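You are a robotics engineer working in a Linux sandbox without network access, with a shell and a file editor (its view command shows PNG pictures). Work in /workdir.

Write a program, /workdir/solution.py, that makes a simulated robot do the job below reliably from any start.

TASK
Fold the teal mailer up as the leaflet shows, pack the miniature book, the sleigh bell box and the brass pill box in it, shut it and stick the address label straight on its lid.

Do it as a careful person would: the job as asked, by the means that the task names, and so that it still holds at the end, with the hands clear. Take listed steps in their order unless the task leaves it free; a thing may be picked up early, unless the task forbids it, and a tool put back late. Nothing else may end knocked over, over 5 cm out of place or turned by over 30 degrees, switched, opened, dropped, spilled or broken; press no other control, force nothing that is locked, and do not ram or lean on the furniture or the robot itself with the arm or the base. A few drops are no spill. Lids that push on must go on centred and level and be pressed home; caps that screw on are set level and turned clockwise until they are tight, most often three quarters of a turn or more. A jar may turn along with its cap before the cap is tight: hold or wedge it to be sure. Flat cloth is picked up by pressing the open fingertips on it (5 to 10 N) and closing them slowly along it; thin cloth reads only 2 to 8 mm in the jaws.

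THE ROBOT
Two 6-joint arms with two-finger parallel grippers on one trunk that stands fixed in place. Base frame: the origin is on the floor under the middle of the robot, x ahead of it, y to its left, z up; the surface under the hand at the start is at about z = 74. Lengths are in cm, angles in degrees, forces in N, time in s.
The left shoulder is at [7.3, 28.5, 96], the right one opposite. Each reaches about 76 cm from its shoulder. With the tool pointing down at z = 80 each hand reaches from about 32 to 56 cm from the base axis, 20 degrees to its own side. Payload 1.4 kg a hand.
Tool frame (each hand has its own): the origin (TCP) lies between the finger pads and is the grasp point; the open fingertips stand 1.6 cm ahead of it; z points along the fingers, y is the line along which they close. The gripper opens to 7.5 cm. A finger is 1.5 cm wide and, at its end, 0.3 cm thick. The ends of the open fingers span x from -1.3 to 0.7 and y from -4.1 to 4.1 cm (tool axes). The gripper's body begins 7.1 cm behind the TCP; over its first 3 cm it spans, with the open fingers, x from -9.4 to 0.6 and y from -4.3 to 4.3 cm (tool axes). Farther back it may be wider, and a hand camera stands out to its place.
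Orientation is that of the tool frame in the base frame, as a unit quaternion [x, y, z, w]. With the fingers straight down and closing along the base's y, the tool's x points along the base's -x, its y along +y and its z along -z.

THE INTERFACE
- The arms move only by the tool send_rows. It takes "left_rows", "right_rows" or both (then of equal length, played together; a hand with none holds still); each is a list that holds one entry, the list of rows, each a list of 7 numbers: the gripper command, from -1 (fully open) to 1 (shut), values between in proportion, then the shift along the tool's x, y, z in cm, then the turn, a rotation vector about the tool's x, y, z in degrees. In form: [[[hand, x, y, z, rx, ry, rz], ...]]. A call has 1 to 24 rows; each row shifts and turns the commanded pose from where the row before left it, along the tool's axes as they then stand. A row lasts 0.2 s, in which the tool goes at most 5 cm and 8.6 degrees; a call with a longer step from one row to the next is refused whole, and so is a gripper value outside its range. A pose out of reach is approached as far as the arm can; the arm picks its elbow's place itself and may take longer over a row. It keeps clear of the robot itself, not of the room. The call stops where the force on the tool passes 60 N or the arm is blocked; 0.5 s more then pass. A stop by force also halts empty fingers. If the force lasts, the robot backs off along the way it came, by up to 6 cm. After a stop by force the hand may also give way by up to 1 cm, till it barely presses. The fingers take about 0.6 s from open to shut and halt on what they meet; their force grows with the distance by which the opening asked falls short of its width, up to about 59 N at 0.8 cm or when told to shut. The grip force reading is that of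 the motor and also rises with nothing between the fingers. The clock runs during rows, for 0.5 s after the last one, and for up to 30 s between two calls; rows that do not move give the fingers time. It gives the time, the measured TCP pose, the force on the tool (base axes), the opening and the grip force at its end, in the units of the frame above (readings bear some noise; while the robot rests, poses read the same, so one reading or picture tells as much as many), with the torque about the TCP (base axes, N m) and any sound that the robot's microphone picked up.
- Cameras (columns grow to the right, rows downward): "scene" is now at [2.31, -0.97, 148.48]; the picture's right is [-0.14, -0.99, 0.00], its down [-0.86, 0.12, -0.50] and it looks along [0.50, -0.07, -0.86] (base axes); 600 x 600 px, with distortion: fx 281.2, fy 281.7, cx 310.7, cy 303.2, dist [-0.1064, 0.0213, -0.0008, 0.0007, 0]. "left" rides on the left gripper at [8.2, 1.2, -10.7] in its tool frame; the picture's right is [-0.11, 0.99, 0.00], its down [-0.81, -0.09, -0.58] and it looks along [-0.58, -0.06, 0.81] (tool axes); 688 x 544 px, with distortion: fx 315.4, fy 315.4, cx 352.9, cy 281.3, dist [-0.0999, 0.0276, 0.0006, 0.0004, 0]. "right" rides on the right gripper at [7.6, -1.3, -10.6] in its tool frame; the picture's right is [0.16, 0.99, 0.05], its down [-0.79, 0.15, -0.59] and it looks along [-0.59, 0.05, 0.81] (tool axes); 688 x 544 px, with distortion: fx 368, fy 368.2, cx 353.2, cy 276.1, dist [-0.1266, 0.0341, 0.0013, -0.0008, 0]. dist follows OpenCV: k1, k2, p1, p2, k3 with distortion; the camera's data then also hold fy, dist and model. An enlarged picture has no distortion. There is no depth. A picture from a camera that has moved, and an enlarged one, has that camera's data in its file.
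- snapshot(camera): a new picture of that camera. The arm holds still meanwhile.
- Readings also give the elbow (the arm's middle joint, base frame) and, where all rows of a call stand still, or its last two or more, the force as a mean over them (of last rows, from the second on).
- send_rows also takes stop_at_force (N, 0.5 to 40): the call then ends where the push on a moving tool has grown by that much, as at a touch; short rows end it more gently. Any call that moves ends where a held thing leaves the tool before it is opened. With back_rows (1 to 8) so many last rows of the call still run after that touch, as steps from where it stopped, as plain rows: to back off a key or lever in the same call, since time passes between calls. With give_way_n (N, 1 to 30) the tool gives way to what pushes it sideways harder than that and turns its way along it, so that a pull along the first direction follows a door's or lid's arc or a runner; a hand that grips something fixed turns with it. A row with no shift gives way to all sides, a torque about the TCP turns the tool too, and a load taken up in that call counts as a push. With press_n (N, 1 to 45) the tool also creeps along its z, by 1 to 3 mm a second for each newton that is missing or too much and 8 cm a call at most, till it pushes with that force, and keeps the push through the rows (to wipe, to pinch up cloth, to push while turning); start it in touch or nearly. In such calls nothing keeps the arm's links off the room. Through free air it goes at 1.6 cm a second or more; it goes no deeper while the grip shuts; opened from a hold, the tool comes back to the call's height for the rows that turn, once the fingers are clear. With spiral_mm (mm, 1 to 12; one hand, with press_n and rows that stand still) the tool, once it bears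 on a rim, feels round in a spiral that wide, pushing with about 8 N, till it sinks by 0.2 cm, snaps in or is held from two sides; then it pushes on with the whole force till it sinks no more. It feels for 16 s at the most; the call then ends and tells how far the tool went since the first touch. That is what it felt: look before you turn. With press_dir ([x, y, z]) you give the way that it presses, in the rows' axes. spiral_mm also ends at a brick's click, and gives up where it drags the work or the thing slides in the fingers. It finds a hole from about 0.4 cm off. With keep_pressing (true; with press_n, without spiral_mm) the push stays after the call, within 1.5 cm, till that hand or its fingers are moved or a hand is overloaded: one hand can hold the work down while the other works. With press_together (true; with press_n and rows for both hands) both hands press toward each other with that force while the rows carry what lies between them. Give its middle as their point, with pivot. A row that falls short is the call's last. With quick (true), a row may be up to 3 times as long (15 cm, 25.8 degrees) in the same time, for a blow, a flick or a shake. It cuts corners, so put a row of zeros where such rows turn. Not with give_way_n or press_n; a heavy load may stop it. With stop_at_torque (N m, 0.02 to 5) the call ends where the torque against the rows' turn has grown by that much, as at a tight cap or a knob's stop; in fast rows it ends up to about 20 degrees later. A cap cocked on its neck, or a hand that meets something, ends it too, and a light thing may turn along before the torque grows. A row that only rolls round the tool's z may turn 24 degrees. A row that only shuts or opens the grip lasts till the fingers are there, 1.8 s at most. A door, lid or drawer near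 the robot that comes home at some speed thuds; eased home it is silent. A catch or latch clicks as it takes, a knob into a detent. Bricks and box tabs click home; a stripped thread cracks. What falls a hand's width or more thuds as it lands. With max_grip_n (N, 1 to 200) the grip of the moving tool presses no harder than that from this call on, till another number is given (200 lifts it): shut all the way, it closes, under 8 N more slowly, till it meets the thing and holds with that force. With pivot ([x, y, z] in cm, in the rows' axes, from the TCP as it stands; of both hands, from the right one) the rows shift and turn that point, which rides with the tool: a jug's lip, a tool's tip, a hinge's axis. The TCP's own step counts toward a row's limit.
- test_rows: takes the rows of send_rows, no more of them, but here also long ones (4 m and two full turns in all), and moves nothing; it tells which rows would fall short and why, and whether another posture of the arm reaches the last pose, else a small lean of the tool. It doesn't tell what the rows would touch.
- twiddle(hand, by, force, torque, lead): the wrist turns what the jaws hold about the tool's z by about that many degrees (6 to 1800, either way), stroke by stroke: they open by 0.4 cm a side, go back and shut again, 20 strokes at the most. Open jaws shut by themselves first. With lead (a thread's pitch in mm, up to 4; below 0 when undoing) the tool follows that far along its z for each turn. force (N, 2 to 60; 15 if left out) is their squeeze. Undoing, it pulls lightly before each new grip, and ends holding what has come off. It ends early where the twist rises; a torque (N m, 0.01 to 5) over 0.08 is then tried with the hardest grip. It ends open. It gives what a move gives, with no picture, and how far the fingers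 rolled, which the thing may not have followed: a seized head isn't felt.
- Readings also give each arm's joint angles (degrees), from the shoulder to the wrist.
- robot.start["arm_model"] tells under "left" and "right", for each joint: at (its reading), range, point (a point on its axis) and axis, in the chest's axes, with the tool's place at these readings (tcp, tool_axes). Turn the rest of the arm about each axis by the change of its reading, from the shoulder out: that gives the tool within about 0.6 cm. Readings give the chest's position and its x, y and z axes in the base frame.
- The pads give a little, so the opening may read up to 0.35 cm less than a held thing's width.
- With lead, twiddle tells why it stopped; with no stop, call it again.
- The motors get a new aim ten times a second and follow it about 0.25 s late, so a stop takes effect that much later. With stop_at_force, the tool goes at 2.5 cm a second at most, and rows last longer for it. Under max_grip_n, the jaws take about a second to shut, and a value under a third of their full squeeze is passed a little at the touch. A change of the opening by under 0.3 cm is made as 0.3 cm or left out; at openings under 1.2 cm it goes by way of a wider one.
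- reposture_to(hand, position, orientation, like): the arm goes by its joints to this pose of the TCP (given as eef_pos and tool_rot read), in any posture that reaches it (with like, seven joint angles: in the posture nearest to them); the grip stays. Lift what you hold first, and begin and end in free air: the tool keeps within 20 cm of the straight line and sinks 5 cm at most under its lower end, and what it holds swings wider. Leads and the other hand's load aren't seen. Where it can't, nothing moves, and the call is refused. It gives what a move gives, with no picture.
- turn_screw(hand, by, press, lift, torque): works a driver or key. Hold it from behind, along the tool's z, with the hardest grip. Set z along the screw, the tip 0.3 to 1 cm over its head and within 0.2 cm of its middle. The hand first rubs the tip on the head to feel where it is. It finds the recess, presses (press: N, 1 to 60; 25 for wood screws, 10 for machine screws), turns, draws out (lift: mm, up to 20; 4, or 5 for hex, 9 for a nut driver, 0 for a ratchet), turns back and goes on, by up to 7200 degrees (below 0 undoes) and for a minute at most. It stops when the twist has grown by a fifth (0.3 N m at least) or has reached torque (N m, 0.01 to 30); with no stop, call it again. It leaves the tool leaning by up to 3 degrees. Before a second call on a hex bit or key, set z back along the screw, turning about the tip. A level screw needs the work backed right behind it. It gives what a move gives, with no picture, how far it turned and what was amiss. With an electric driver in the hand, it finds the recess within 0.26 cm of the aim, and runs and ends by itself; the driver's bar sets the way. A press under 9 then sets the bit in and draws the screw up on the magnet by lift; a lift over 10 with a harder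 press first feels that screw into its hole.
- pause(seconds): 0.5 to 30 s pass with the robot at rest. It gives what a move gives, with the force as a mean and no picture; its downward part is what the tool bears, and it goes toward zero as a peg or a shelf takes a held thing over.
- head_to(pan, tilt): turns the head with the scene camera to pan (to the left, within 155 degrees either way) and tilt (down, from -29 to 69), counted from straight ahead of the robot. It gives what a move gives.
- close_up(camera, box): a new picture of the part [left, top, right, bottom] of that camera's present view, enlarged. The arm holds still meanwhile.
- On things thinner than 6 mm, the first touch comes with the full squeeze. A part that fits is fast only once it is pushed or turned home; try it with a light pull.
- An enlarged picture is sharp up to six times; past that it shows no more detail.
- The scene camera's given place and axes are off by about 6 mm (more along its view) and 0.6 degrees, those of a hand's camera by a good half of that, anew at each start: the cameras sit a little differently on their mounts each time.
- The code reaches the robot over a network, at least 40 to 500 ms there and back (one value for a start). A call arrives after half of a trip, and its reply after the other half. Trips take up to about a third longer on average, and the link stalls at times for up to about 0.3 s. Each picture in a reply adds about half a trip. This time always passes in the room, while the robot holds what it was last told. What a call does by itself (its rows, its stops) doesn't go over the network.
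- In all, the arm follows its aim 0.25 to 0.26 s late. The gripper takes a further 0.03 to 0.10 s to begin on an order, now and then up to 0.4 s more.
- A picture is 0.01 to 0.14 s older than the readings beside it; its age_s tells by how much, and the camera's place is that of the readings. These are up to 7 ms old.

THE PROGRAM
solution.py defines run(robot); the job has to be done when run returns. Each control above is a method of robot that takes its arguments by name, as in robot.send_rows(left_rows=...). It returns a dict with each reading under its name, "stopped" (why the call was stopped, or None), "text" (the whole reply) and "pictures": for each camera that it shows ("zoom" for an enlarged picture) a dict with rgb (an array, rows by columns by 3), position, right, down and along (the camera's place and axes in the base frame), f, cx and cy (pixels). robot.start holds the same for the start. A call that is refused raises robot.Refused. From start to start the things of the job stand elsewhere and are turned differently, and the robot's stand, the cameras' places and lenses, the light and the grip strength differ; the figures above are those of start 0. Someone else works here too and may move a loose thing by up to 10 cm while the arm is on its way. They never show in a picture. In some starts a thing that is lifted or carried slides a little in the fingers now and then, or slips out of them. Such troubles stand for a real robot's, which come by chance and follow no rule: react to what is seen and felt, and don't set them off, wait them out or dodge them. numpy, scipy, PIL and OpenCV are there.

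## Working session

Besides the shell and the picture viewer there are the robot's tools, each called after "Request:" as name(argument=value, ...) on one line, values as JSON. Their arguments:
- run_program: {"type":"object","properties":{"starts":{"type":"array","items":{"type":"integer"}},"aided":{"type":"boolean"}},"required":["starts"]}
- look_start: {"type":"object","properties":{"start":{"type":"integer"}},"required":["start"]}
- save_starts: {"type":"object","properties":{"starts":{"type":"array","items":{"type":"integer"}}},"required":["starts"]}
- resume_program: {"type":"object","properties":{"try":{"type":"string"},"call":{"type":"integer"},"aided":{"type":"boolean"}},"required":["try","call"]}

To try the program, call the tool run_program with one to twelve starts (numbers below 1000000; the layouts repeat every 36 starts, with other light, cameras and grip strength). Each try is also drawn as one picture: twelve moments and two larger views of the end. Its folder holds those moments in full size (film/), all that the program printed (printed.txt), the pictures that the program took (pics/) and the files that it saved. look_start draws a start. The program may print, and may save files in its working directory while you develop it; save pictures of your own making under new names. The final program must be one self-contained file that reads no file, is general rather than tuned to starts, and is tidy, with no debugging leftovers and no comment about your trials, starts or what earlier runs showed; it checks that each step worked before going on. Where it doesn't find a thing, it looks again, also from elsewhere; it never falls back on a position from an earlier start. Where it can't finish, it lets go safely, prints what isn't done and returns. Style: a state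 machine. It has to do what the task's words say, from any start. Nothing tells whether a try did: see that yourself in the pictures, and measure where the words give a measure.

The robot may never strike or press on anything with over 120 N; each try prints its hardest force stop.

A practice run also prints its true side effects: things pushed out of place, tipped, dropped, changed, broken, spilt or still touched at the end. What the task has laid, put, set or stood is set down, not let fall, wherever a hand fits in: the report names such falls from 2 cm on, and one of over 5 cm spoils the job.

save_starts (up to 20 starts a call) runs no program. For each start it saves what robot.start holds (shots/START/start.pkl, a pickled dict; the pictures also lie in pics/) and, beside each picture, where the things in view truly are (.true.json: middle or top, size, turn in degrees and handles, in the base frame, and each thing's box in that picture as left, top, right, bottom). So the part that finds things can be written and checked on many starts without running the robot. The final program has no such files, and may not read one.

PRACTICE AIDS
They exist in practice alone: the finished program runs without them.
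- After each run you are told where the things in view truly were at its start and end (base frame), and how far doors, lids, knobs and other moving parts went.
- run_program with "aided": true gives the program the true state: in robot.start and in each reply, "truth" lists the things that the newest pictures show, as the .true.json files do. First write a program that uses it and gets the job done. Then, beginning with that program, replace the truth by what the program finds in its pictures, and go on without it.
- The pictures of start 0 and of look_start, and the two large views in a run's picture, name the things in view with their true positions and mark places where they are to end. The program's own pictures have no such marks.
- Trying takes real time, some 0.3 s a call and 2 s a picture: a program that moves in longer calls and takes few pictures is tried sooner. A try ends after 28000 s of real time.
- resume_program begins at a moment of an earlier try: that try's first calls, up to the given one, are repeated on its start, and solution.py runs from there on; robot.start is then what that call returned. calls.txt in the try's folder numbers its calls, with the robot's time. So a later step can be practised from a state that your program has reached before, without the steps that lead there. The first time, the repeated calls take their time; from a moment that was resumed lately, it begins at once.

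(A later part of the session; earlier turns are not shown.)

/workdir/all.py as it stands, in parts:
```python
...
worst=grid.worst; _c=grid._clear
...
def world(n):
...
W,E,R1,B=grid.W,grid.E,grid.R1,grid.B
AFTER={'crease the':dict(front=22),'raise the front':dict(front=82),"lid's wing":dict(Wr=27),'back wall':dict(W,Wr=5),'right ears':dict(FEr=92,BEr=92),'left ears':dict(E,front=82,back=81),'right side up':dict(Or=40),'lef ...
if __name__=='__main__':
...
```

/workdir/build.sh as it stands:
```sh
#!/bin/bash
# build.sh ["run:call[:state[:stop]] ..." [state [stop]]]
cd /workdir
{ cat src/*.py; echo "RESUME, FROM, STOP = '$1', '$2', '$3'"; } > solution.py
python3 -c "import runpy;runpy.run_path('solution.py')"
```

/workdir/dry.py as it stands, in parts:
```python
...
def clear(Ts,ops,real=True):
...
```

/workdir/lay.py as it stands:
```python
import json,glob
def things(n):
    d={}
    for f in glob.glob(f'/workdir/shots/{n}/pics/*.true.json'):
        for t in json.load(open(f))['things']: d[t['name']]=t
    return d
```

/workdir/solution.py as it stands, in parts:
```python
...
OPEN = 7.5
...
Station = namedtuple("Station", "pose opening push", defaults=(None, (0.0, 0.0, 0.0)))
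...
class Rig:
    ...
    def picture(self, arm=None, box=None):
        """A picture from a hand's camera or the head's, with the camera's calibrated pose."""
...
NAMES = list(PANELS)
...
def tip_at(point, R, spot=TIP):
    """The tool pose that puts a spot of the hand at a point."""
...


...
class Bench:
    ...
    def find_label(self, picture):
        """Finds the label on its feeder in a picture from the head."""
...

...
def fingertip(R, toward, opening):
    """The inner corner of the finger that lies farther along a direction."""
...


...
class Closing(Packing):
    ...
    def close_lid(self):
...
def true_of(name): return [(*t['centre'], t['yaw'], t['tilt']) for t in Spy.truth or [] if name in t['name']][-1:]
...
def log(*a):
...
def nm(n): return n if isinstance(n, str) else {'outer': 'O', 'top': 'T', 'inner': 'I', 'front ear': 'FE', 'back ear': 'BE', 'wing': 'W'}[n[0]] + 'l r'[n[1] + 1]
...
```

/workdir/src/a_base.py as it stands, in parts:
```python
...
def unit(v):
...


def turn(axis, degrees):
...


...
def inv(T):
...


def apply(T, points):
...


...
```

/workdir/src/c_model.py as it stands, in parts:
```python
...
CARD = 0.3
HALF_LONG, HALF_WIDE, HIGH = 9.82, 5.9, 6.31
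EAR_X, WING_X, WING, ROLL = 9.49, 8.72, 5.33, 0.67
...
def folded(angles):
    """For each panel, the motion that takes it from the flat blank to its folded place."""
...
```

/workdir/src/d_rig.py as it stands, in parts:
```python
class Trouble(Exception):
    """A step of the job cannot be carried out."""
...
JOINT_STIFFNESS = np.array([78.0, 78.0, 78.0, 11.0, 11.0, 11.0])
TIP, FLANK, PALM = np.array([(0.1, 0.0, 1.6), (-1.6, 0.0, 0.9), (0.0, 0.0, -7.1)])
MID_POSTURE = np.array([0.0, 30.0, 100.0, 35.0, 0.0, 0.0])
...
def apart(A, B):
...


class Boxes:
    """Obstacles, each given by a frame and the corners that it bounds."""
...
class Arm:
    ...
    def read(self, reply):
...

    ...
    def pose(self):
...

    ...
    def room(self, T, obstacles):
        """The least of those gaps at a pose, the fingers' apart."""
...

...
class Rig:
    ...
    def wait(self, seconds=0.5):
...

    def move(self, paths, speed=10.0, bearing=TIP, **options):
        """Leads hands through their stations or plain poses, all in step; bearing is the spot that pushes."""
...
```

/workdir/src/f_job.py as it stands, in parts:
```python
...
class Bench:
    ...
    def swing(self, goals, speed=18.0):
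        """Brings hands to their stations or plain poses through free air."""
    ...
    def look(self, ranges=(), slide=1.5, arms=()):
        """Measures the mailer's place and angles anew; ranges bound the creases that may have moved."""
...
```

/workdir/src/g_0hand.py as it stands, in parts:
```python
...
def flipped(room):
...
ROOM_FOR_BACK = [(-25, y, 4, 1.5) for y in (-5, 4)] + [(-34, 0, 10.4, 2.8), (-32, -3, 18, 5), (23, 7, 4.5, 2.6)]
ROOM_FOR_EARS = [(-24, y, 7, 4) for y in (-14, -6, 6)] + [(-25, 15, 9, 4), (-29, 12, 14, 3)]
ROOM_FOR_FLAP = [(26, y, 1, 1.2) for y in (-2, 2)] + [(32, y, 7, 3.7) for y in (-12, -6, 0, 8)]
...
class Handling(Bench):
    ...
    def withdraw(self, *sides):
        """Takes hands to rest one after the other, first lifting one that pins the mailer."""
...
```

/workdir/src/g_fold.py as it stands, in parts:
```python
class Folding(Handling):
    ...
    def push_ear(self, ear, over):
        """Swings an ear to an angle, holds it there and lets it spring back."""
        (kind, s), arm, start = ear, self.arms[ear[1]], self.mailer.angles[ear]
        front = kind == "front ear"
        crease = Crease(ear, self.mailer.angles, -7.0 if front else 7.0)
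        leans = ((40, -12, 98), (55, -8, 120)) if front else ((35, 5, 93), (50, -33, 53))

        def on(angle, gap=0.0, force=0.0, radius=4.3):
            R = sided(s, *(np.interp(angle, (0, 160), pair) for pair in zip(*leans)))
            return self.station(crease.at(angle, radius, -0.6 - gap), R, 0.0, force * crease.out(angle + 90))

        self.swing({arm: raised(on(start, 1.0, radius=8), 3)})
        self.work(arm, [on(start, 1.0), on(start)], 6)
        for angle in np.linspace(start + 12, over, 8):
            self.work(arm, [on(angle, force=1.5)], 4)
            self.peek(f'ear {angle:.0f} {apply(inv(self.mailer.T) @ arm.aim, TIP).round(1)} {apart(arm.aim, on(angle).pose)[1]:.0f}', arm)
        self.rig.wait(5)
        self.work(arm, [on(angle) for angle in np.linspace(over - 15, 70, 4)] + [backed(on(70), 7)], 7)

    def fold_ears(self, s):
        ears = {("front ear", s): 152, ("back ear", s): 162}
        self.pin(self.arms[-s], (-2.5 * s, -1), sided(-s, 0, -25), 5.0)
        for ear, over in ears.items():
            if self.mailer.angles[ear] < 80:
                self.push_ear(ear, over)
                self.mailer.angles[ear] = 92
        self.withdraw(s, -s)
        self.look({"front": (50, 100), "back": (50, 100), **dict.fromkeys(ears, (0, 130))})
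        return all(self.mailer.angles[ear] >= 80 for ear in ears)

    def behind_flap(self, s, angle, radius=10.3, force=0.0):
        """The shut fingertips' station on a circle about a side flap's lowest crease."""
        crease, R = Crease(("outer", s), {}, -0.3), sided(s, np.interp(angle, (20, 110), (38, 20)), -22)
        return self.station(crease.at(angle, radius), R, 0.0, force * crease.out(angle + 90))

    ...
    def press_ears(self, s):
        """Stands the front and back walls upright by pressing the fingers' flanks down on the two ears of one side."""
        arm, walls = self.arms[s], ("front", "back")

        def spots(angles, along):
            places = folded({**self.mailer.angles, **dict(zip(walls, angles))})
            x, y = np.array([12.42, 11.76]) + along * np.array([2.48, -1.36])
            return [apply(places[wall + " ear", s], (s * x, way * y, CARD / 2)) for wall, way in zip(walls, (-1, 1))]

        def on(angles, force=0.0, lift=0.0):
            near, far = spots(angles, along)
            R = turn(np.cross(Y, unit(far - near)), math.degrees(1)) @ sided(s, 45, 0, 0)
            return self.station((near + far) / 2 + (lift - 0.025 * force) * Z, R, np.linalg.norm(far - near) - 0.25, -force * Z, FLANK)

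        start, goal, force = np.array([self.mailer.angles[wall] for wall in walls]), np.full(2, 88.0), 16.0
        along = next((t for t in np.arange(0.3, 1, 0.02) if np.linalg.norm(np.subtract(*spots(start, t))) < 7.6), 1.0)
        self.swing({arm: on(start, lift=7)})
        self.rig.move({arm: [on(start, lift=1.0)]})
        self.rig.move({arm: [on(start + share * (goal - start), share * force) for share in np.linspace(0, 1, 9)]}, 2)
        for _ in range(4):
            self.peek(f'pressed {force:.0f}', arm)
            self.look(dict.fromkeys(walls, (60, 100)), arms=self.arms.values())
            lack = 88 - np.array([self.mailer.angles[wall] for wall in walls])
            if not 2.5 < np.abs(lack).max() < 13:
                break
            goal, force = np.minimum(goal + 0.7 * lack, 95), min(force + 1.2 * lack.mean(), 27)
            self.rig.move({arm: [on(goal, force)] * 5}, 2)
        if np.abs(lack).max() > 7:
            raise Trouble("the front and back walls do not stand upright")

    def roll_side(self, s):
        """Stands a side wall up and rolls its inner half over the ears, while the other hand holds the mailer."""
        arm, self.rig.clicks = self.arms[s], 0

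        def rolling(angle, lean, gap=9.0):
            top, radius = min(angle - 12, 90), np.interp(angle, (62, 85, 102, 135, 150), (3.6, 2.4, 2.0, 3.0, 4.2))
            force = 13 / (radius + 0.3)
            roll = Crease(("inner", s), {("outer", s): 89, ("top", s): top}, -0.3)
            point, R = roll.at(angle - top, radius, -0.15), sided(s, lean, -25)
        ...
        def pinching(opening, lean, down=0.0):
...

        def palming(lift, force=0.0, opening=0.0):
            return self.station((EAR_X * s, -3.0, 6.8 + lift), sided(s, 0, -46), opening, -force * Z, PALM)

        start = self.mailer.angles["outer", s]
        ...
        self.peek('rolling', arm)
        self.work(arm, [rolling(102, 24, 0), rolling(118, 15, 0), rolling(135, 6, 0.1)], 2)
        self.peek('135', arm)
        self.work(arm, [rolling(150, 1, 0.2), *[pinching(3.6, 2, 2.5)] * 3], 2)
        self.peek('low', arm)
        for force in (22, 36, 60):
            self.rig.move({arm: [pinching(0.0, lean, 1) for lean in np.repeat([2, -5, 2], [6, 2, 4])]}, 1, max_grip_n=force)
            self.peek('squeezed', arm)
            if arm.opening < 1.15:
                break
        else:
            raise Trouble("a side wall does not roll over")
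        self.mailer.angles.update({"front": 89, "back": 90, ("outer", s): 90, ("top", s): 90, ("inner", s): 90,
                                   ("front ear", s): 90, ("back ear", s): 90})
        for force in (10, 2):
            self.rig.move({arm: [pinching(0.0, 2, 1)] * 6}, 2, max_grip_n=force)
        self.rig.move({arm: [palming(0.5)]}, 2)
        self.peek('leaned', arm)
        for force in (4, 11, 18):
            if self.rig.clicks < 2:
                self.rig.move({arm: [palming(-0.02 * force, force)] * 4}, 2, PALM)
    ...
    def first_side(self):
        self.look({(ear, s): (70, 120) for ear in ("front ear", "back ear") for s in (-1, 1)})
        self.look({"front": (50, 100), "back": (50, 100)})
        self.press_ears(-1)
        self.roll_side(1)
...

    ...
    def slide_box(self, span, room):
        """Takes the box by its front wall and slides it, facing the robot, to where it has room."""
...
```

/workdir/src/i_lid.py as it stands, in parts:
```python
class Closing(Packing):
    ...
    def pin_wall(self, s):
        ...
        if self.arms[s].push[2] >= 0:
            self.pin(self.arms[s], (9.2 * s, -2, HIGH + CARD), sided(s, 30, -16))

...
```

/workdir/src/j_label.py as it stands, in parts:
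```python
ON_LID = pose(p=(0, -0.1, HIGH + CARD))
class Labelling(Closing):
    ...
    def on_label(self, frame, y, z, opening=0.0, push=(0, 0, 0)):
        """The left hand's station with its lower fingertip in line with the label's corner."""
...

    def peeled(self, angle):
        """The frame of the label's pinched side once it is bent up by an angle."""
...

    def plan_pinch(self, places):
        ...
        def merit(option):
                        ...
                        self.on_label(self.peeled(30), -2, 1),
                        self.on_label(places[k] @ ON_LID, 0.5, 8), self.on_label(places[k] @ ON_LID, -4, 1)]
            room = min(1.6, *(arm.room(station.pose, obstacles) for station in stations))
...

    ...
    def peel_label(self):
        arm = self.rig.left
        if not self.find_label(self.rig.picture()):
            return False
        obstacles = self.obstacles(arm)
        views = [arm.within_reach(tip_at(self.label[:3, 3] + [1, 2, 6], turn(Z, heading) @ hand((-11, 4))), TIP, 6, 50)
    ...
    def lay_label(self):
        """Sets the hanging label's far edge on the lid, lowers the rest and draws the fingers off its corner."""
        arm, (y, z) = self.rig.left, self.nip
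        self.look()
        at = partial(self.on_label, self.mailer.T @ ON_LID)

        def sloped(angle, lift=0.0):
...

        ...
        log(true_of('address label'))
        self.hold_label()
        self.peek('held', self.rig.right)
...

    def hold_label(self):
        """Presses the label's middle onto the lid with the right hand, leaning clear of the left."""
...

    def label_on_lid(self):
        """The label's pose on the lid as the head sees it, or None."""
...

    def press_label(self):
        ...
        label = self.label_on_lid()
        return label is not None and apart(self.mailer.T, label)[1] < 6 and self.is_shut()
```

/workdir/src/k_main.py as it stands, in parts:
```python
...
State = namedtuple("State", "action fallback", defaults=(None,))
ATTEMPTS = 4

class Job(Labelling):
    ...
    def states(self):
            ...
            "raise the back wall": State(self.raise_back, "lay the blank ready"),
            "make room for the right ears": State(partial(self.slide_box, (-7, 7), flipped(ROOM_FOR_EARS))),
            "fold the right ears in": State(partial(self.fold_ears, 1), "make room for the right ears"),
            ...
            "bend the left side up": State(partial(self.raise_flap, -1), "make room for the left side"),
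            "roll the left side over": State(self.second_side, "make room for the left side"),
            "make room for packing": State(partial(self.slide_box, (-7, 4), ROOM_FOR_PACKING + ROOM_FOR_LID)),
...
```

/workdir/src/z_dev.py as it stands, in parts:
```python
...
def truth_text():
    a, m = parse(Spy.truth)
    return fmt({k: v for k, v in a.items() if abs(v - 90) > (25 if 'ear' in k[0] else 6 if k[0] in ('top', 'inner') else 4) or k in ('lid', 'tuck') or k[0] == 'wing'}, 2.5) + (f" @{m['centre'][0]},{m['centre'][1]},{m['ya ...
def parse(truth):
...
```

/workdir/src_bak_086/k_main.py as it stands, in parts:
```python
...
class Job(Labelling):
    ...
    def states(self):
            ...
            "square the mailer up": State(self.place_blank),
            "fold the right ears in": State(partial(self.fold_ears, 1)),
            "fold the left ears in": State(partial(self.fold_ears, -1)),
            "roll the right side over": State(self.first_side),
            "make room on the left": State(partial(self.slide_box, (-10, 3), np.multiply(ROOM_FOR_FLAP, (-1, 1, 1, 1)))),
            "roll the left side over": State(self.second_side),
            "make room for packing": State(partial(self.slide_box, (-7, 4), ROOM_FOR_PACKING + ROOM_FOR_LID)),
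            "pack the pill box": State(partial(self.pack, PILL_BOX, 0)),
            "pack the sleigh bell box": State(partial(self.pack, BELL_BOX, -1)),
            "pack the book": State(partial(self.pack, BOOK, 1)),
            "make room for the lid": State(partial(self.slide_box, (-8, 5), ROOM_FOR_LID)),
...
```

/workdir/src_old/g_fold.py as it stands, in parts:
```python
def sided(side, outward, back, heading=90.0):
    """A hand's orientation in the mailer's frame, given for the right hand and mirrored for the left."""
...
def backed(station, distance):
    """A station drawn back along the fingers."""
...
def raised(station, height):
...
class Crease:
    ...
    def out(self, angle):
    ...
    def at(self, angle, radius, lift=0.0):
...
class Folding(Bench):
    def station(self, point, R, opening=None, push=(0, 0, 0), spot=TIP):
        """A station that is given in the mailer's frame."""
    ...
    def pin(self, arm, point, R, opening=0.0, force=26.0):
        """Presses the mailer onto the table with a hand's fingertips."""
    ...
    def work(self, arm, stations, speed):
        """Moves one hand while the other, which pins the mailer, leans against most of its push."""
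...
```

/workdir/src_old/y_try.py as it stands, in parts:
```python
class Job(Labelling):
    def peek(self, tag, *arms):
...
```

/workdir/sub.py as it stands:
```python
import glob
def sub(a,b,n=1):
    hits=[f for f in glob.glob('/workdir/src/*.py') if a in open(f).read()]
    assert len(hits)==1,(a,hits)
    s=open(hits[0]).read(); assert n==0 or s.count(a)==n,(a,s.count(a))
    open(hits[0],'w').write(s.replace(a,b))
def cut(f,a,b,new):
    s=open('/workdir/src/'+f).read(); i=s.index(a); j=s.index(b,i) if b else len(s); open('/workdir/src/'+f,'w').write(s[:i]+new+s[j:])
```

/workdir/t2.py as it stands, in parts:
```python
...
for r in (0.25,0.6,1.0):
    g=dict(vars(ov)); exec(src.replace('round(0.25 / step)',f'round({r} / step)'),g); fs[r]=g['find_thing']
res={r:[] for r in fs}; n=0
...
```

```bash
cd /workdir && cat > e.py <<'EOF'
from sub import sub,cut
sub('round(0.25 / step)','round(0.8 / step)')
sub("(0.0, 0.0, -7.1)])","(0.6, 0.0, -7.1)])")
sub("[(-25, 15, 9, 4), (-29, 12, 14, 3)]","[(-25, 16, 9, 5), (-27, 16, 15, 5)]")
sub("(9.2 * s, -2, HIGH + CARD), sided(s, 30, -16))","(9.3 * s, -2, HIGH + CARD), sided(s, 27, -22, 51))")
cut('g_fold.py','''        leans = ((40, -12, 98)''','''    def behind_flap''','''        fixtures = Boxes(self.fixtures.values())

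        def leaning(back, angle, gap=0.0, force=0.0, beyond=0.0):
            leans = ((40, -12, 98), (55, -8, 120)) if front else ((35, back, 93), (50, -33, 53))
            R = sided(s, *(np.interp(angle, (0, 160), pair) for pair in zip(*leans)))
            radius = np.interp(angle, (0, 90, 150), (3.5, 3.8, 4.3)) + beyond
            return self.station(crease.at(angle, radius, -0.6 - gap), R, 0.0, force * crease.out(angle + 90))

        back = max((5, 0, -5, -10), key=lambda back: min(arm.room(leaning(back, start, 1.2).pose, fixtures), 2.5))
        on, gap = partial(leaning, back), 1.3 - 0.04 * back
        self.swing({arm: raised(on(start, gap, beyond=4), 3)})
        self.work(arm, [on(start, gap), on(start)], 6)
        self.work(arm, [on(angle, force=1.6) for angle in np.linspace(start + 12, over, 8)], 4)
        self.peek(f'ear {back}', arm)
        self.rig.wait(5)
        self.work(arm, [on(angle) for angle in np.linspace(over - 15, 70, 4)] + [backed(on(70), 7)], 7)

    def fold_ears(self, s):
        ears = {("front ear", s): 156, ("back ear", s): 162}
        self.look(dict.fromkeys(ears, (-10, 130)))
        loose = [ear for ear in ears if self.mailer.angles[ear] < 84]
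        if loose:
            self.slide_box((-7, 7), ROOM_FOR_EARS if s < 0 else flipped(ROOM_FOR_EARS))
            self.pin(self.arms[-s], (-2.5 * s, -1), sided(-s, 0, -25), 5.0)
            for ear in loose:
                self.push_ear(ear, ears[ear] + 3 * self.attempt)
                self.mailer.angles[ear] = 92
            self.withdraw(s, -s)
            self.look({"front": (40, 100), "back": (40, 100), **dict.fromkeys(ears, (0, 130))})
        return all(self.mailer.angles[ear] >= 84 - 2 * self.attempt for ear in ears)

''')
cut('g_fold.py','''        arm, walls = self.arms[s], ("front", "back")''','''    def roll_side''','''        arm, walls, place = self.arms[s], ("front", "back"), self.mailer.T
        creases = [*walls, *((wall + " ear", s) for wall in walls)]

        def spots(angles, along):
            places = folded(dict(zip(creases, angles)))
            x, y = np.array([12.42, 11.76]) + along * np.array([2.48, -1.36])
            return [apply(places[ear], (s * x, way * y, CARD / 2)) for ear, way in zip(creases[2:], (-1, 1))]

        def on(angles, force=0.0, lift=0.0, shift=0.0):
            near, far = spots(angles, along)
            R = turn(np.cross(Y, unit(far - near)), math.degrees(1)) @ sided(s, 45, 0, 0)
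            return self.station((near + far) / 2 + (shift, 0, lift - 0.025 * force), R, np.linalg.norm(far - near) - 0.25, -force * Z, FLANK)

        start, goal = np.array([self.mailer.angles[name] for name in creases]), np.array([88.0, 88.0, 91.0, 91.0])
        along = next((t for t in np.arange(0.3, 1, 0.02) if np.linalg.norm(np.subtract(*spots(start, t))) < 7.6), 1.0)
        force, shift = 17.0, 0.0
        self.swing({arm: on(start, lift=7)})
        self.rig.move({arm: [on(start, lift=1.0)]})
        self.rig.move({arm: [on(start + share * (goal - start), share * force) for share in np.linspace(0, 1, 9)]}, 2)
        for tolerance in (3, 4, 5, 7):
            self.peek(f'pressed {force:.0f} {shift:.1f}', arm)
            self.look(dict.fromkeys(walls, (50, 100)), arms=self.arms.values())
            lack = 88 - np.array([self.mailer.angles[wall] for wall in walls])
            if apart(place, self.mailer.T)[0] > 0.8 or np.abs(lack).max() > 15:
                break
            if np.abs(lack).max() < tolerance:
                return
            goal[:2], force = np.minimum(goal[:2] + 0.7 * lack, 95), min(force + 1.2 * lack.mean(), 26)
            shift += (inv(place) @ (on(goal, force).pose - arm.pose()))[0, 3]
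            self.rig.move({arm: [on(goal, force, shift=shift)] * 5}, 2)
        raise Trouble("the front and back walls do not stand upright")

''')
sub('''        def palming(lift, force=0.0, opening=0.0):
            return self.station((EAR_X * s, -3.0, 6.8 + lift), sided(s, 0, -46), opening, -force * Z, PALM)
''','''        def palming(lift, opening, force=0.0):
            return self.station((EAR_X * s, -3.3, 6.7 + lift - 0.02 * force), sided(s, 0, -46), opening, -force * Z, PALM)
''')
sub('''            if arm.opening < 1.15:
                break
        else:
            raise''','''            if arm.opening < 1.15:
                break
        if not 0.6 < arm.opening < 1.15:
            raise''')
cut('g_fold.py','''        for force in (10, 2):''','''        self.withdraw(s, -s)

    def first_side''','''        self.rig.move({arm: [pinching(0.0, 2, 1)] * 4}, max_grip_n=10)
        self.rig.move({arm: [pinching(1.25, 2)] * 4 + [palming(1.0, 1.25)]}, 2)
        self.peek('leaned', arm)
        for force in (9, 14, 19):
            openings = [1.25] * 4 if self.rig.clicks >= 2 else np.repeat([1.25, 0.0, 1.25], [3, 7, 5])
            self.rig.move({arm: [palming(0, opening, force) for opening in openings]}, 2, PALM, max_grip_n=force + 6)
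            self.peek(f'palm {force} {apply(inv(self.mailer.T) @ arm.pose(), PALM).round(1)}', arm)
            if self.rig.clicks >= 2:
                break
        self.rig.move({arm: [*[palming(0, 2.5, 3)] * 4, palming(2, 4), palming(8, 4)]}, 5, PALM, max_grip_n=200)
''')
sub('''for s in (-1, 1)})
        self.look({"front": (50, 100), "back": (50, 100)})''','''for s in (-1, 1)})
        self.look({"front": (40, 100), "back": (40, 100)})''')
cut('k_main.py','''            "make room for the right ears"''','''            "roll the left side over"''','''            "fold the right ears in": State(partial(self.fold_ears, 1)),
            "fold the left ears in": State(partial(self.fold_ears, -1)),
            "make room for the right side": State(partial(self.slide_box, (-3, 10), ROOM_FOR_FLAP)),
            "bend the right side up": State(partial(self.raise_flap, 1), "fold the right ears in"),
            "roll the right side over": State(self.first_side, "make room for the right side"),
            "set the left ears again": State(partial(self.fold_ears, -1)),
            "make room for the left side": State(partial(self.slide_box, (-10, 3), flipped(ROOM_FOR_FLAP))),
            "bend the left side up": State(partial(self.raise_flap, -1), "set the left ears again"),
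''')
sub("(25 if 'ear' in k[0]","(7 if 'ear' in k[0]")
EOF
python3 e.py && ./build.sh && sed -i "s/'left ears':dict(E,front=82,back=81)/'left ears in':dict(E,front=82,back=81)/" all.py && timeout 500 python3 all.py "[7,30,34]" "ears,wing,tuck,lower,shut the" 2>&1 | cut -c1-200;  grep 'STATE' runs/111_start{7,9,30,34}/log.txt | grep 'ears in $\|right side over $'
```

```text
7 (40,-2,-90) (40,-2,-90) (40,-6,-90) (40,-6,-90) (40,-6,-90) (42,6,-90)
   shut the lid: hh=-0.4(cam/carr:1179) chest=2.0(Lcam:1179)
30 (44,13,-90) (43,15,-90) (43,3,-90) (43,10,-90) (43,5,-90) (43,5,-90)
   he right ears in: card=-0.2(Rstalk/Wr:1137)
   shut the lid: hh=-0.4(cam/carr:1179)
34 (40,-12,-90) (40,-12,-90) (40,-23,-90) (40,-7,-90) (40,-7,-90) (42,0,-103)
   shut the lid: hh=-0.4(cam/carr:1179) chest=2.0(Lcam:1179)
runs/111_start7/log.txt:[227] STATE fold the right ears in 
runs/111_start7/log.txt:[252] STATE fold the left ears in 
runs/111_start7/log.txt:[295] STATE roll the right side over 
runs/111_start9/log.txt:[241] STATE fold the right ears in 
runs/111_start9/log.txt:[266] STATE fold the left ears in 
runs/111_start9/log.txt:[309] STATE roll the right side over 
runs/111_start30/log.txt:[228] STATE fold the right ears in 
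runs/111_start30/log.txt:[294] STATE fold the left ears in 
runs/111_start30/log.txt:[347] STATE roll the right side over 
runs/111_start34/log.txt:[244] STATE fold the right ears in 
runs/111_start34/log.txt:[278] STATE fold the left ears in 
runs/111_start34/log.txt:[358] STATE roll the right side over 
```

```bash
cd /workdir && sed -n 1137p solution.py; cp solution.py keep.py; for o in "33, -22, 56" "36, -20, 61" "32, -18, 61" "38, -26, 56"; do sed "s/sided(s, 27, -22, 51)/sided(s, $o)/" keep.py > solution.py; echo $o; python3 - <<'EOF'
from all import *
j,r=world(7); j.mailer.T=pose(turn(Z,-90),(40.5,0,74)); j.mailer.angles.update({m:v for m in NAMES for k,v in dict(B,W=95,tuck=51,lid=35).items() if k in (nm(m),nm(m)[:-1])})
worst.clear(); j.close_lid(); print({k:(round(float(v[0]),1),str(v[1])) for k,v in worst.items() if k in('hh','chest','joint')})
EOF
done; cp keep.py solution.py
```

```text
            self.swing({arm: self.station(point + 6 * Z - 4 * R[:, 2], R, opening)})
33, -22, 56
{'hh': (1.2, 'cam/carr'), 'chest': (2.6, 'Lcam'), 'joint': (18.7, 'l[33 -7 99 69 -1 33]')}
36, -20, 61
{'hh': (2.3, 'cam/carr'), 'chest': (3.1, 'Lcam'), 'joint': (18.7, 'l[33 -7 99 69 -1 33]')}
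32, -18, 61
{'hh': (1.7, 'cam/carr'), 'chest': (3.7, 'Lcam'), 'joint': (18.7, 'l[33 -7 99 69 -1 33]')}
38, -26, 56
{'hh': (1.9, 'cam/carr'), 'chest': (1.5, 'Lcam'), 'joint': (18.7, 'l[33 -7 99 69 -1 33]')}
```

```bash
cd /workdir && sed -i "s/sided(s, 27, -22, 51)/sided(s, 35, -19, 61)/" src/i_lid.py && ./build.sh "111_start7:295 111_start34:358"
```

```text
(no output)
```

Request:
resume_program(try="111_start7", call=295, aided=true)

```text
start 7: the program ran to its end; ended at 1617 s after 424 calls; force stops 0; side effects: none; picture: runs/113_start7/film.png
truly, at the start (base frame, cm): teal mailer middle [28.2, -2.6, 73.2], turned -85.0 degrees; miniature book middle [37.7, -40.1, 74.4], turned -6.0 degrees; teal mailer inside top [28.6, -2.5, 73.3], turned -85.0 degrees; sleigh bell box middle [51.1, -35.2, 74.7], turned -110.0 degrees; brass pill box middle [44.8, -34.2, 74.5], turned 94.0 degrees; address label middle [25.7, 36.3, 80.5], turned -50.0 degrees; mailing carton right flap middle [46.3, 38.8, 82.3], turned to 5.0 degrees (shut -90.0, open 60.0); label feeder middle [28.6, 38.7, 76.8], turned -50.0 degrees; mailing carton front flap middle [55.9, 43.7, 82.8], turned to 6.0 degrees (shut -90.0, open 60.0); mailing carton back flap middle [53.5, 31.0, 82.8], turned to 4.0 degrees (shut -90.0, open 60.0); mailing carton middle [54.7, 37.3, 76.1], turned 169.0 degrees; mailing carton left flap middle [63.1, 35.7, 82.3], turned to 7.0 degrees (shut -90.0, open 60.0); teal mailer left inner wall middle [26.4, 17.3, 73.2], turned to 0.0 degrees (shut 90.0, open 0.0); order tray middle [44.9, -37.0, 73.7], turned -82.0 degrees; teal mailer left wall top middle [26.7, 13.9, 73.2], turned to 0.0 degrees (shut 90.0, open 0.0); teal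 mailer left back ear middle [36.0, 10.3, 73.2], turned to 0.0 degrees (shut 90.0, open 0.0)
truly, at the end (base frame, cm): teal mailer middle [42.3, 8.7, 73.2], turned -86.0 degrees; teal mailer inside top [42.7, 8.7, 73.3], turned -86.0 degrees; address label middle [42.4, 8.4, 79.4], turned -86.0 degrees; label feeder middle [28.6, 38.7, 76.8], turned -50.0 degrees; mailing carton right flap middle [46.3, 38.8, 82.3], turned to 5.0 degrees (shut -90.0, open 60.0); mailing carton front flap middle [55.9, 43.7, 82.8], turned to 6.0 degrees (shut -90.0, open 60.0); order tray middle [45.1, -36.9, 73.7], turned -82.0 degrees; mailing carton back flap middle [53.5, 31.0, 82.8], turned to 4.0 degrees (shut -90.0, open 60.0); teal mailer left wall top middle [41.6, 18.2, 79.4], turned to 93.2 degrees (shut 90.0, open 0.0); mailing carton middle [54.7, 37.3, 76.1], turned 169.0 degrees; teal mailer left front ear middle [38.3, 17.9, 76.2], turned to 89.6 degrees (shut 90.0, open 0.0); teal mailer left outer wall middle [41.5, 18.5, 76.3], turned to 89.6 degrees (shut 90.0, open 0.0); teal mailer left inner wall middle [41.6, 17.8, 76.3], turned to 86.2 degrees (shut 90.0, open 0.0); teal mailer left lid wing middle [41.8, 17.0, 76.9], turned to 98.6 degrees (shut 90.0, open 0.0); mailing carton left flap middle [63.1, 35.7, 82.3], turned to 7.0 degrees (shut -90.0, open 60.0)
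truly, parts that move: mailing carton right flap turns from -90 (shut) to 60 (open) degrees: 5 at the start, 5 to 5 on the way, 5 at the end; mailing carton front flap turns from -90 (shut) to 60 (open) degrees: 6 at the start, 6 to 6 on the way, 6 at the end; mailing carton back flap turns from -90 (shut) to 60 (open) degrees: 4 at the start, 4 to 4 on the way, 4 at the end; mailing carton left flap turns from -90 (shut) to 60 (open) degrees: 7 at the start, 7 to 7 on the way, 7 at the end; teal mailer left inner wall turns from 90 (shut) to 0 (open) degrees: 0 at the start, 0 to 110.9 on the way, 86.2 at the end; teal mailer left wall top turns from 90 (shut) to 0 (open) degrees: 0 at the start, -0.1 to 95 on the way, 93.2 at the end; teal mailer left back ear turns from 90 (shut) to 0 (open) degrees: 0 at the start, -2.8 to 163.5 on the way, 89.5 at the end; teal mailer right inner wall turns from 90 (shut) to 0 (open) degrees: 0 at the start, 0 to 110.8 on the way, 86.3 at the end
Trouble trying to lay the label on the lid: a move was cut short (out of reach)
Trouble trying to peel the label: the label is still on its feeder
Trouble trying to peel the label: the label is still on its feeder
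Trouble trying to peel the label: the label is still on its feeder
Trouble trying to peel the label: the label is still on its feeder
Not done: peel the label
```

```bash
cd /workdir; ./ls_ 113; grep -E '\] (pressed|squeezed|leaned|palm|ear|pinned|over lid|teal|on lid|drag)' runs/113_start7/log.txt | sed -E 's/\| true.*@/@/; s/ +/ /g; s/\[ /[/g' | cut -c1-150
```

```text
== runs/113_start7
[329] TEXT [heard: click, click]
[393] TEXT [heard: click, click]
[642] TEXT [left hand out of reach, row 16 (row 16: the arm would meet the other arm; short by 0.4 cm and 0.0 degrees)]
[642] TROUBLE [lay_label:2030, move:450, follow:473] a move was cut short (out of reach)
[643] TEXT [left hand out of reach, row 5 (row 5: the arm would meet the other arm; short by 1.0 cm and 1.0 degrees)]
[643] way left 1.71 [-7. 0. 8.] [-7. 0. 8.]
[644] TEXT [left hand out of reach, row 1 (row 1: the arm would meet the other arm; short by 3.8 cm and 0.0 degrees)]
[663] TROUBLE [peel_label:2008] the label is still on its feeder
[667] STATE peel the label 1
[680] TROUBLE [peel_label:2008] the label is still on its feeder
[684] STATE peel the label 2
[697] TROUBLE [peel_label:2008] the label is still on its feeder
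[701] STATE peel the label 3
[714] TROUBLE [peel_label:2008] the label is still on its feeder
[719] END cpu 28.43
[301] pressed 17 0.0 front=82 back=79 @39.4,-2.0,-90 | [-7.6 0.1 5.9] [-0.4 -0.5 -16. ] 3.76
[306] pressed 26 -0.2 front=84 back=84 @39.5,-2.0,-90 | [-7.7 -0.4 5. ] [-0.3 0.3 -24.7] 2.98
[311] pressed 26 -0.2 @39.5,-2.0,-90 | [-7.7 -0.5 4.8] [-1.5 0.4 -24.1] 2.4
[325] squeezed FEl=98 BEl=101 Tr=69 Ir=111 @39.4,-1.9,-90 | [9.4 -0.6 0.6] [1.2 -0.8 2.5] 0.89
[328] leaned FEl=99 BEl=101 Tr=72 Ir=107 Wr=3 @39.5,-1.9,-90 | [9.3 3.2 2. ] [0.1 -0.1 0.2] 1.35
[330] palm 9 [9.4 -3.6 6.8] FEl=99 BEl=101 @39.5,-1.9,-90 | [9.4 3. 1.1] [-0.6 5.8 -13.4] 1.24
[374] pinned | [5.9 -1.2 -0.5] [-0.7 0.5 -27.4] 0.0
[385] squeezed Tl=70 Il=110 @38.9,-7.0,-90 | [-9.6 -0.5 0.7] [-0.9 -0.3 1. ] 0.89
[388] leaned Tl=69 Il=108 @39.0,-7.0,-90 | [-9.6 2.6 1.7] [0.5 2.7 -1.8] 0.94
[390] palm 9 [-9.6 -3.8 7.3] Tl=69 Il=109 @39.0,-7.0,-90 | [-9.7 2.8 1.6] [1.5 8.3 -16.3] 1.15
[392] palm 14 [-9.6 -3.8 7.2] Tl=69 Il=110 @39.0,-7.0,-90 | [-9.7 2.8 1.5] [1.6 9.9 -21.5] 1.36
[394] palm 19 [-9.6 -3.8 6.9] @39.0,-7.0,-90 | [-9.8 2.8 1.3] [1.2 9.5 -24.5] 1.3
[486] pinned | [-9.6 -2.3 5.5] [-0.6 -0.6 -25.3] 0.0
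[495] over lid=-4 Wr=170 @39.1,-7.5,-91 | [4.3 5. 12.7] [0.9 -1.8 2.4] 0.0
[511] pinned | [9.1 -2.3 5.6] [3.6 -1.4 -22.9] 0.0
[520] over lid=-5 Wl=170 Wr=99 @39.3,-7.3,-91 | [-4.5 5.2 12.8] [0.1 0.3 0.6] 0.0
[536] pinned | [-9.6 -2.2 5.5] [-0.2 -0.4 -25.6] 0.0
[595] teal above 0.0 lid=92 tuck=88 Wr=99 @39.3,-7.4,-91
[618] dragged [42. 6.] -90.0 @41.2,5.5,-91
```

```bash
cd /workdir; ./ly 113_start7 596 668 170 | grep -v 'pin before\|sight\|tipshift\|peel [0-9]'; ls runs/113_start7/p6[345]*.jpg | tr '\n' ' '; ls -la --time-style=full-iso runs/113_start7/ck*.pkl | awk '{print substr($7,1,8), $9}' | sed 's|runs/113_start7/||' | tr '\n' ' '
```

```text
[597] STATE turn the box to the label 
[599] label [26.58 36.73 80.76] -50.0 0.72 [(25.7, 36.3, 80.5, -50.0, 0)]
[599] pinch (1, 1, 60, 15) 0.95
[618] dragged [42. 6.] -90.0 @41.2,5.5,-91
[619] STATE peel the label 
[620] label [26.58 36.73 80.76] -50.0 0.72 [(25.7, 36.3, 80.5, -50.0, 0)]
[623] label [26.5 36.83 80.76] -50.5 0.55
[623] pinch (0, 1, 60, 15) 1.1
[626] scooped lid=91 tuck=88 Wl=99 @41.2,5.5,-91 | [-28. -13.5 9.6] [-2.4 1.3 -2.1] 7.5
[627] nip -1.69 0.51 0.01
[632] peeled 205.0 98.0 [(24.8, 34.9, 87.5, -46.0, 67)] [(28.6, 38.7, 76.8, -50.0, 0)]
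[633] STATE lay the label on the lid 
[638] laid lid=91 tuck=89 @41.3,5.4,-91 | [3.3 -1.7 7.1] [0.1 0.3 0. ] 0.01
[638] [(41.7, 5.2, 80.7, -91.0, 1)]
[638] hold -0.13 [-0.2 0.42 -0.89] [-0.66 0.61 0.44]
[641] held lid=92 tuck=88 @41.3,5.5,-91 | [3.1 2.6 6.5] [-0.1 0.3 -7.5] 0.0
[641] [(41.7, 5.2, 80.6, -91.0, 2)]
[642] TEXT ['left hand out of reach, approached as far as the arm can: row 16 (row 16: the arm would meet the other arm; short by 0.4 cm and 0.0 degrees)']
[642] TROUBLE ['lay_label:2030', 'move:450', 'follow:473'] a move was cut short (out of reach)
[643] TEXT ['left hand out of reach, approached as far as the arm can: row 5 (row 5: the arm would meet the other arm; short by 1.0 cm and 1.0 degrees)']
[644] TEXT ['left hand out of reach, approached as far as the arm can: row 1 (row 1: the arm would meet the other arm; short by 3.8 cm and 0.0 degrees)']
[650] STATE peel the label 
[651] label [41.4 5.99 80.76] -3.0 0.56 [(41.4, 5.1, 79.4, -91.0, 2)]
[654] label [42.7 6.65 80.76] -0.0 0.26
[654] pinch (0, 1, 60, -30) 0.8
[657] scooped lid=91 tuck=88 Wl=99 Wr=99 @41.6,6.2,-89 | [-1. 3.9 9.6] [0.4 -0.2 0.2] 7.46
[658] nip -1.27 0.13 0.0
[663] peeled 207.0 248.0 [(41.7, 5.9, 79.4, -89.0, 2)] []
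[663] TROUBLE ['peel_label:2008'] the label is still on its feeder
[667] STATE peel the label 1
[668] label [41.6 6.8 80.76] 0.0 0.55 [(41.7, 5.9, 79.4, -89.0, 2)]
runs/113_start7/p632_l.jpg runs/113_start7/p634_s.jpg runs/113_start7/p638_s.jpg runs/113_start7/p641_s.jpg runs/113_start7/p651_s.jpg runs/113_start7/p654_l.jpg runs/113_start7/p657_s.jpg 20:29:30 ck335.pkl 20:29:34 ck337.pkl 20:30:10 ck348.pkl 20:31:39 ck366.pkl 20:35:11 ck399.pkl 20:35:15 ck401.pkl 20:36:45 ck429.pkl 20:38:07 ck452.pkl 20:39:20 ck475.pkl 20:39:24 ck477.pkl 20:41:54 ck502.pkl 20:44:50 ck527.pkl 20:46:45 ck547.pkl 20:47:55 ck555.pkl 20:51:13 ck597.pkl 20:52:25 ck619.pkl 20:53:30 ck633.pkl 20:56:07 ck650.pkl 20:56:52 ck667.pkl 20:57:38 ck684.pkl 20:58:25 ck701.pkl 
```

```bash
cd /workdir && cat > e.py <<'EOF'
from sub import sub,cut
sub("[pinching(1.25, 2)] * 4 + [palming(1.0, 1.25)]","[pinching(1.5, 2)] * 4 + [palming(1.0, 1.5)]")
sub("[1.25] * 4 if self.rig.clicks >= 2 else np.repeat([1.25, 0.0, 1.25], [3, 7, 5])","[1.5] * 4 if self.rig.clicks >= 2 else np.repeat([1.5, 0.0, 1.9], [3, 7, 5])")
cut('j_label.py','''        self.hold_label()''','''    def label_on_lid''','''        self.rig.move({arm: [at(y, z + 0.2, 1.5), holding(3.0, 0.7), *[holding(3.0, -0.3, 8)] * 3]}, 3)
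        self.peek('held', arm)
        log(true_of('address label'))
        self.rig.move({arm: [holding(opening, -0.3, 8) for opening in (*np.linspace(3.0, OPEN, 12), OPEN, OPEN)]}, 3)
        self.peek('off', arm)
        log(true_of('address label'))
        self.rig.move({arm: [holding(OPEN, 0.5), holding(OPEN, 5)]}, 4)
        self.withdraw(-1)
        return self.label_on_lid() is not None

''')
sub('''        at = partial(self.on_label, self.mailer.T @ ON_LID)
''','''        at, holding = (partial(station, self.mailer.T @ ON_LID) for station in (self.on_label, self.over_label))
''')
sub('''        arm, (y, z) = self.rig.left, self.nip
        self.look()
''','''        arm, (y, z) = self.rig.left, self.nip
        if self.label_on_lid() is not None:
            return True
''')
sub("lowers the rest and draws the fingers off its corner.","lowers the rest and spreads the fingers to free its corner.")
sub('''    def peeled(self, angle):''','''    def over_label(self, frame, opening, lift, force=0.0):
        """The left hand's station, stood upright, with its far fingertip over the label's middle strip."""
        R = turn(X, math.degrees(math.acos(abs(self.pinch[2, 1]))) - 98) @ self.pinch
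        return Station(frame @ tip_at((self.corner, 1.2, lift), R, fingertip(R, Y, opening)), opening, -force * Z)

    def peeled(self, angle):''')
sub("self.on_label(places[k] @ ON_LID, -4, 1)]","self.on_label(places[k] @ ON_LID, -2, 0.5),\n                        self.over_label(places[k] @ ON_LID, 3.0, 2.0)]")
sub('''        arm = self.rig.left
        if not self.find_label(self.rig.picture()):''','''        arm = self.rig.left
        if self.label_on_lid() is not None:
            return True
        if not self.find_label(self.rig.picture()):''')
EOF
python3 e.py; grep "STATE l" runs/111_start{9,30}/log.txt | head -8; ./build.sh "111_start9:76:peel_the" && sed -i 's/^ON_LID = .*/ON_LID = pose(p=(0, -0.1, CARD))/; s/^ATTEMPTS = 4/ATTEMPTS = 1/; s/ and self.is_shut()$//' solution.py; grep -n 'LABEL_X, \|^LABEL' src/e_vision.py
```

```text
runs/111_start9/log.txt:[76] STATE lay the blank ready 
runs/111_start9/log.txt:[106] STATE lift the lid's wing 
runs/111_start9/log.txt:[584] STATE lower the lid 
runs/111_start9/log.txt:[651] STATE lay the label on the lid 
runs/111_start30/log.txt:[76] STATE lay the blank ready 
runs/111_start30/log.txt:[93] STATE lift the lid's wing 
runs/111_start30/log.txt:[664] STATE lower the lid 
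runs/111_start30/log.txt:[731] STATE lay the label on the lid 
322:LABEL_X, LABEL_Y, FEEDER_HIGH = 5.0, 4.6, 7.5
323:LABEL = block((-LABEL_X, LABEL_X), (-LABEL_Y, LABEL_Y), (0,))
```

```bash
cd /workdir && sed -i "s/111_start9:76:peel_the/111_start9:106:peel_the/" solution.py
```

```text
(no output)
```

Request:
resume_program(try="111_start9", call=106, aided=true)

```text
start 9: the program ran to its end; ended at 255 s after 45 calls; force stops 0; side effects: none; picture: runs/114_start9/film.png
truly, at the start (base frame, cm): teal mailer middle [37.5, 16.5, 74.2], turned -110.0 degrees; miniature book middle [31.4, -16.7, 75.5], turned 145.0 degrees; teal mailer inside top [37.9, 16.4, 74.3], turned -110.0 degrees; sleigh bell box middle [43.0, -25.0, 75.7], turned 149.0 degrees; brass pill box middle [38.2, -19.5, 75.6], turned -13.0 degrees; address label middle [30.4, 53.8, 81.5], turned -59.0 degrees; teal mailer front wall middle [29.0, 19.5, 74.2], turned to 0.0 degrees (shut 90.0, open 0.0); teal mailer right inner wall middle [30.8, -2.2, 74.2], turned to 0.0 degrees (shut 90.0, open 0.0); teal mailer left front ear middle [33.2, 30.9, 74.2], turned to -0.0 degrees (shut 90.0, open 0.0); teal mailer right wall top middle [32.0, 1.0, 74.2], turned to 0.0 degrees (shut 90.0, open 0.0); teal mailer left outer wall middle [41.9, 28.7, 74.2], turned to -0.0 degrees (shut 90.0, open 0.0); teal mailer right outer wall middle [33.2, 4.3, 74.2], turned to -0.0 degrees (shut 90.0, open 0.0); teal mailer left wall top middle [43.1, 32.0, 74.2], turned to 0.0 degrees (shut 90.0, open 0.0); teal mailer right front ear middle [25.1, 8.1, 74.2], turned to -0.0 degrees (shut 90.0, open 0.0); order tray middle [36.9, -21.0, 74.7], turned -123.0 degrees; teal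 mailer left inner wall middle [44.2, 35.3, 74.2], turned to 0.0 degrees (shut 90.0, open 0.0)
truly, at the end (base frame, cm): teal mailer middle [40.7, 12.6, 74.2], turned -89.0 degrees; miniature book middle [31.4, -16.7, 75.5], turned 145.0 degrees; teal mailer inside top [41.1, 12.6, 74.4], turned -89.0 degrees; sleigh bell box middle [43.0, -25.0, 75.7], turned 149.0 degrees; brass pill box middle [38.2, -19.5, 75.6], turned -13.0 degrees; address label middle [40.4, 12.8, 74.4], turned -89.0 degrees; label feeder middle [33.5, 55.7, 77.8], turned -59.0 degrees; mailing carton right flap middle [48.4, 52.2, 83.4], turned to 5.0 degrees (shut -90.0, open 60.0); mailing carton back flap middle [53.7, 42.9, 83.8], turned to 4.0 degrees (shut -90.0, open 60.0); teal mailer left inner wall middle [40.4, 32.6, 74.2], turned to 0.0 degrees (shut 90.0, open 0.0); teal mailer left wall top middle [40.5, 29.1, 74.2], turned to 0.0 degrees (shut 90.0, open 0.0); mailing carton front flap middle [58.8, 54.8, 83.8], turned to 6.0 degrees (shut -90.0, open 60.0); teal mailer left front ear middle [31.6, 24.6, 74.2], turned to 0.0 degrees (shut 90.0, open 0.0); teal mailer left outer wall middle [40.5, 25.6, 74.2], turned to 0.0 degrees (shut 90.0, open 0.0); mailing carton middle [56.2, 48.8, 77.1], turned 157.0 degrees; order tray middle [36.9, -21.0, 74.7], turned -123.0 degrees
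truly, parts that move: teal mailer front wall turns from 90 (shut) to 0 (open) degrees: 0 at the start, 0 to 0 on the way, 0 at the end; teal mailer right inner wall turns from 90 (shut) to 0 (open) degrees: 0 at the start, 0 to 0 on the way, -0 at the end; teal mailer left front ear turns from 90 (shut) to 0 (open) degrees: -0 at the start, -0 to -0 on the way, 0 at the end; teal mailer right wall top turns from 90 (shut) to 0 (open) degrees: 0 at the start, 0 to 0 on the way, 0 at the end; teal mailer left outer wall turns from 90 (shut) to 0 (open) degrees: -0 at the start, -0 to -0 on the way, 0 at the end; teal mailer right outer wall turns from 90 (shut) to 0 (open) degrees: -0 at the start, -0 to -0 on the way, 0 at the end; teal mailer left wall top turns from 90 (shut) to 0 (open) degrees: 0 at the start, 0 to 0 on the way, 0 at the end; teal mailer right front ear turns from 90 (shut) to 0 (open) degrees: -0 at the start, -0 to -0 on the way, 0 at the end
```

```bash
cd /workdir; ./ly 114_start9 100 999 150 | grep -v 'peel [0-9]'; uptime
```

```text
[106] STATE peel the label 
[108] on lid [3.69 -0.64 0.3 ] 12.0 0.1 [(30.4, 53.8, 81.5, -59.0, 0)]
[109] label [29.73 53.25 81.48] -60.0 0.72 [(30.4, 53.8, 81.5, -59.0, 0)]
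[112] label [29.68 53.84 81.48] -58.0 0.6
[112] pinch (0, 1, 50, 0) 1.6
[115] scooped @39.7,12.8,-90 | [-38.5 -7.3 10. ] [-0.2 0.6 -1. ] 7.47
[116] nip -1.86 0.43 0.02
[121] peeled 228.0 78.0 [(28.7, 52.9, 88.3, -53.0, 60)] [(33.5, 55.7, 77.8, -59.0, 0)]
[122] STATE lay the label on the lid 
[124] on lid [3.69 -0.64 0.3 ] 12.0 0.1 [(28.7, 52.9, 88.3, -53.0, 60)]
[128] laid @39.8,12.8,-90 | [3.2 -2. 0.7] [-0. 0.3 -0.1] 0.02
[128] [(39.7, 13.0, 75.6, -89.0, 0)]
[130] held @39.7,12.5,-89 | [3.6 -0.7 0.3] [-0.5 0.1 -8.3] 2.9
[130] [(39.5, 12.7, 75.9, -89.0, 0)]
[132] off @40.8,12.6,-89 | [3.6 -1.7 0.5] [-0.3 -1.1 -7.3] 7.49
[132] [(40.4, 12.8, 74.6, -89.0, 0)]
[136] on lid [-0.2 -0.3 0.3] 0.0 0.97 [(40.4, 12.8, 74.4, -89.0, 0)]
[137] STATE press the label down straight 
[139] on lid [-0.2 -0.3 0.3] 0.0 0.97 [(40.4, 12.8, 74.4, -89.0, 0)]
[150] on lid [-0.2 -0.3 0.3] 0.0 0.97 [(40.4, 12.8, 74.4, -89.0, 0)]
[151] END cpu 4.99
 21:20:11 up 13:30,  0 users,  load average: 0.09, 0.05, 0.01
```

```bash
cd /workdir && for r in 105_start7 105_start9 105_start20 105_start34 111_start7 111_start34 111_start9 111_start30 112_start30 114_start9; do f=($(ls runs/$r/ck*.pkl)); echo $r $(date -r ${f[0]} +%T) $(date -r ${f[-1]} +%T) $(tail -1 runs/$r/calls.txt); done; awk '{t=$2-p; p=$2; s[$4]+=t; c[$4]++} END{for(k in s) print k,c[k],s[k]}' runs/111_start9/calls.txt; python3 - <<'EOF'
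import re
c=[float(l.split()[1]) for l in open('/workdir/runs/111_start9/calls.txt') if l[0].isdigit()]
S=[(int(m[1]),m[2]) for m in re.finditer(r'\[(\d+)\] (?:STATE|END) (.*)',open('/workdir/runs/111_start9/log.txt').read())]
print([(a[1][-14:].strip(),round(c[b[0]-1]-(c[a[0]-1] if a[0] else 0))) for a,b in zip(S,S[1:])])
EOF
```

```text
105_start7 17:32:13 17:42:17 272 603.0 s send_rows
105_start9 17:32:13 18:01:00 721 1398.2 s send_rows
105_start20 17:32:13 18:02:53 689 1557.8 s send_rows
105_start34 17:32:19 17:38:11 231 396.3 s send_rows
111_start7 18:45:16 19:03:16 384 830.8 s send_rows
111_start34 18:45:28 19:12:18 566 1222.1 s send_rows
111_start9 18:45:21 19:20:20 685 1365.1 s pause
111_start30 18:45:19 19:24:41 764 1501.1 s pause
112_start30 282 494.1 s send_rows
114_start9 21:17:27 21:19:57 151 255.0 s pause
send_rows 408 1143.7
head_to 4 5.9
reposture_to 2 1.9
snapshot 59 14.7
pause 82 168.5
close_up 130 30.4
[('ind the blank', 9), ('vey the table', 3), ('the left arm', 44), ('the right arm', 49), ('e blank ready', 52), ("he lid's wing", 68), ('he front wall', 52), ('he front wall', 60), ('the back wall', 91), ('he right ears', 27), ('right ears in', 62), ('the left ears', 2), ('left ears in', 62), ('he right side', 2), ('right side up', 40), ('ght side over', 69), ('the left side', 27), ('left side up', 42), ('eft side over', 64), ('m for packing', 27), ('the pill box', 43), ('eigh bell box', 11), ('igh bell box 1', 45), ('pack the book', 38), ('m for the lid', 27), ('he right wing', 56), ('the left wing', 57), ('the tuck flap', 41), ('lower the lid', 21), ('shut the lid', 59), ('to the label', 3), ('eel the label', 23), ('el on the lid', 40), ('down straight', 51)]ls: cannot access 'runs/112_start30/ck*.pkl': No such file or directory
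date: +%T: No such file or directory
bash: f: bad array subscript
date: +%T: No such file or directory
```

```bash
cd /workdir && ./build.sh
```

```text
(no output)
```

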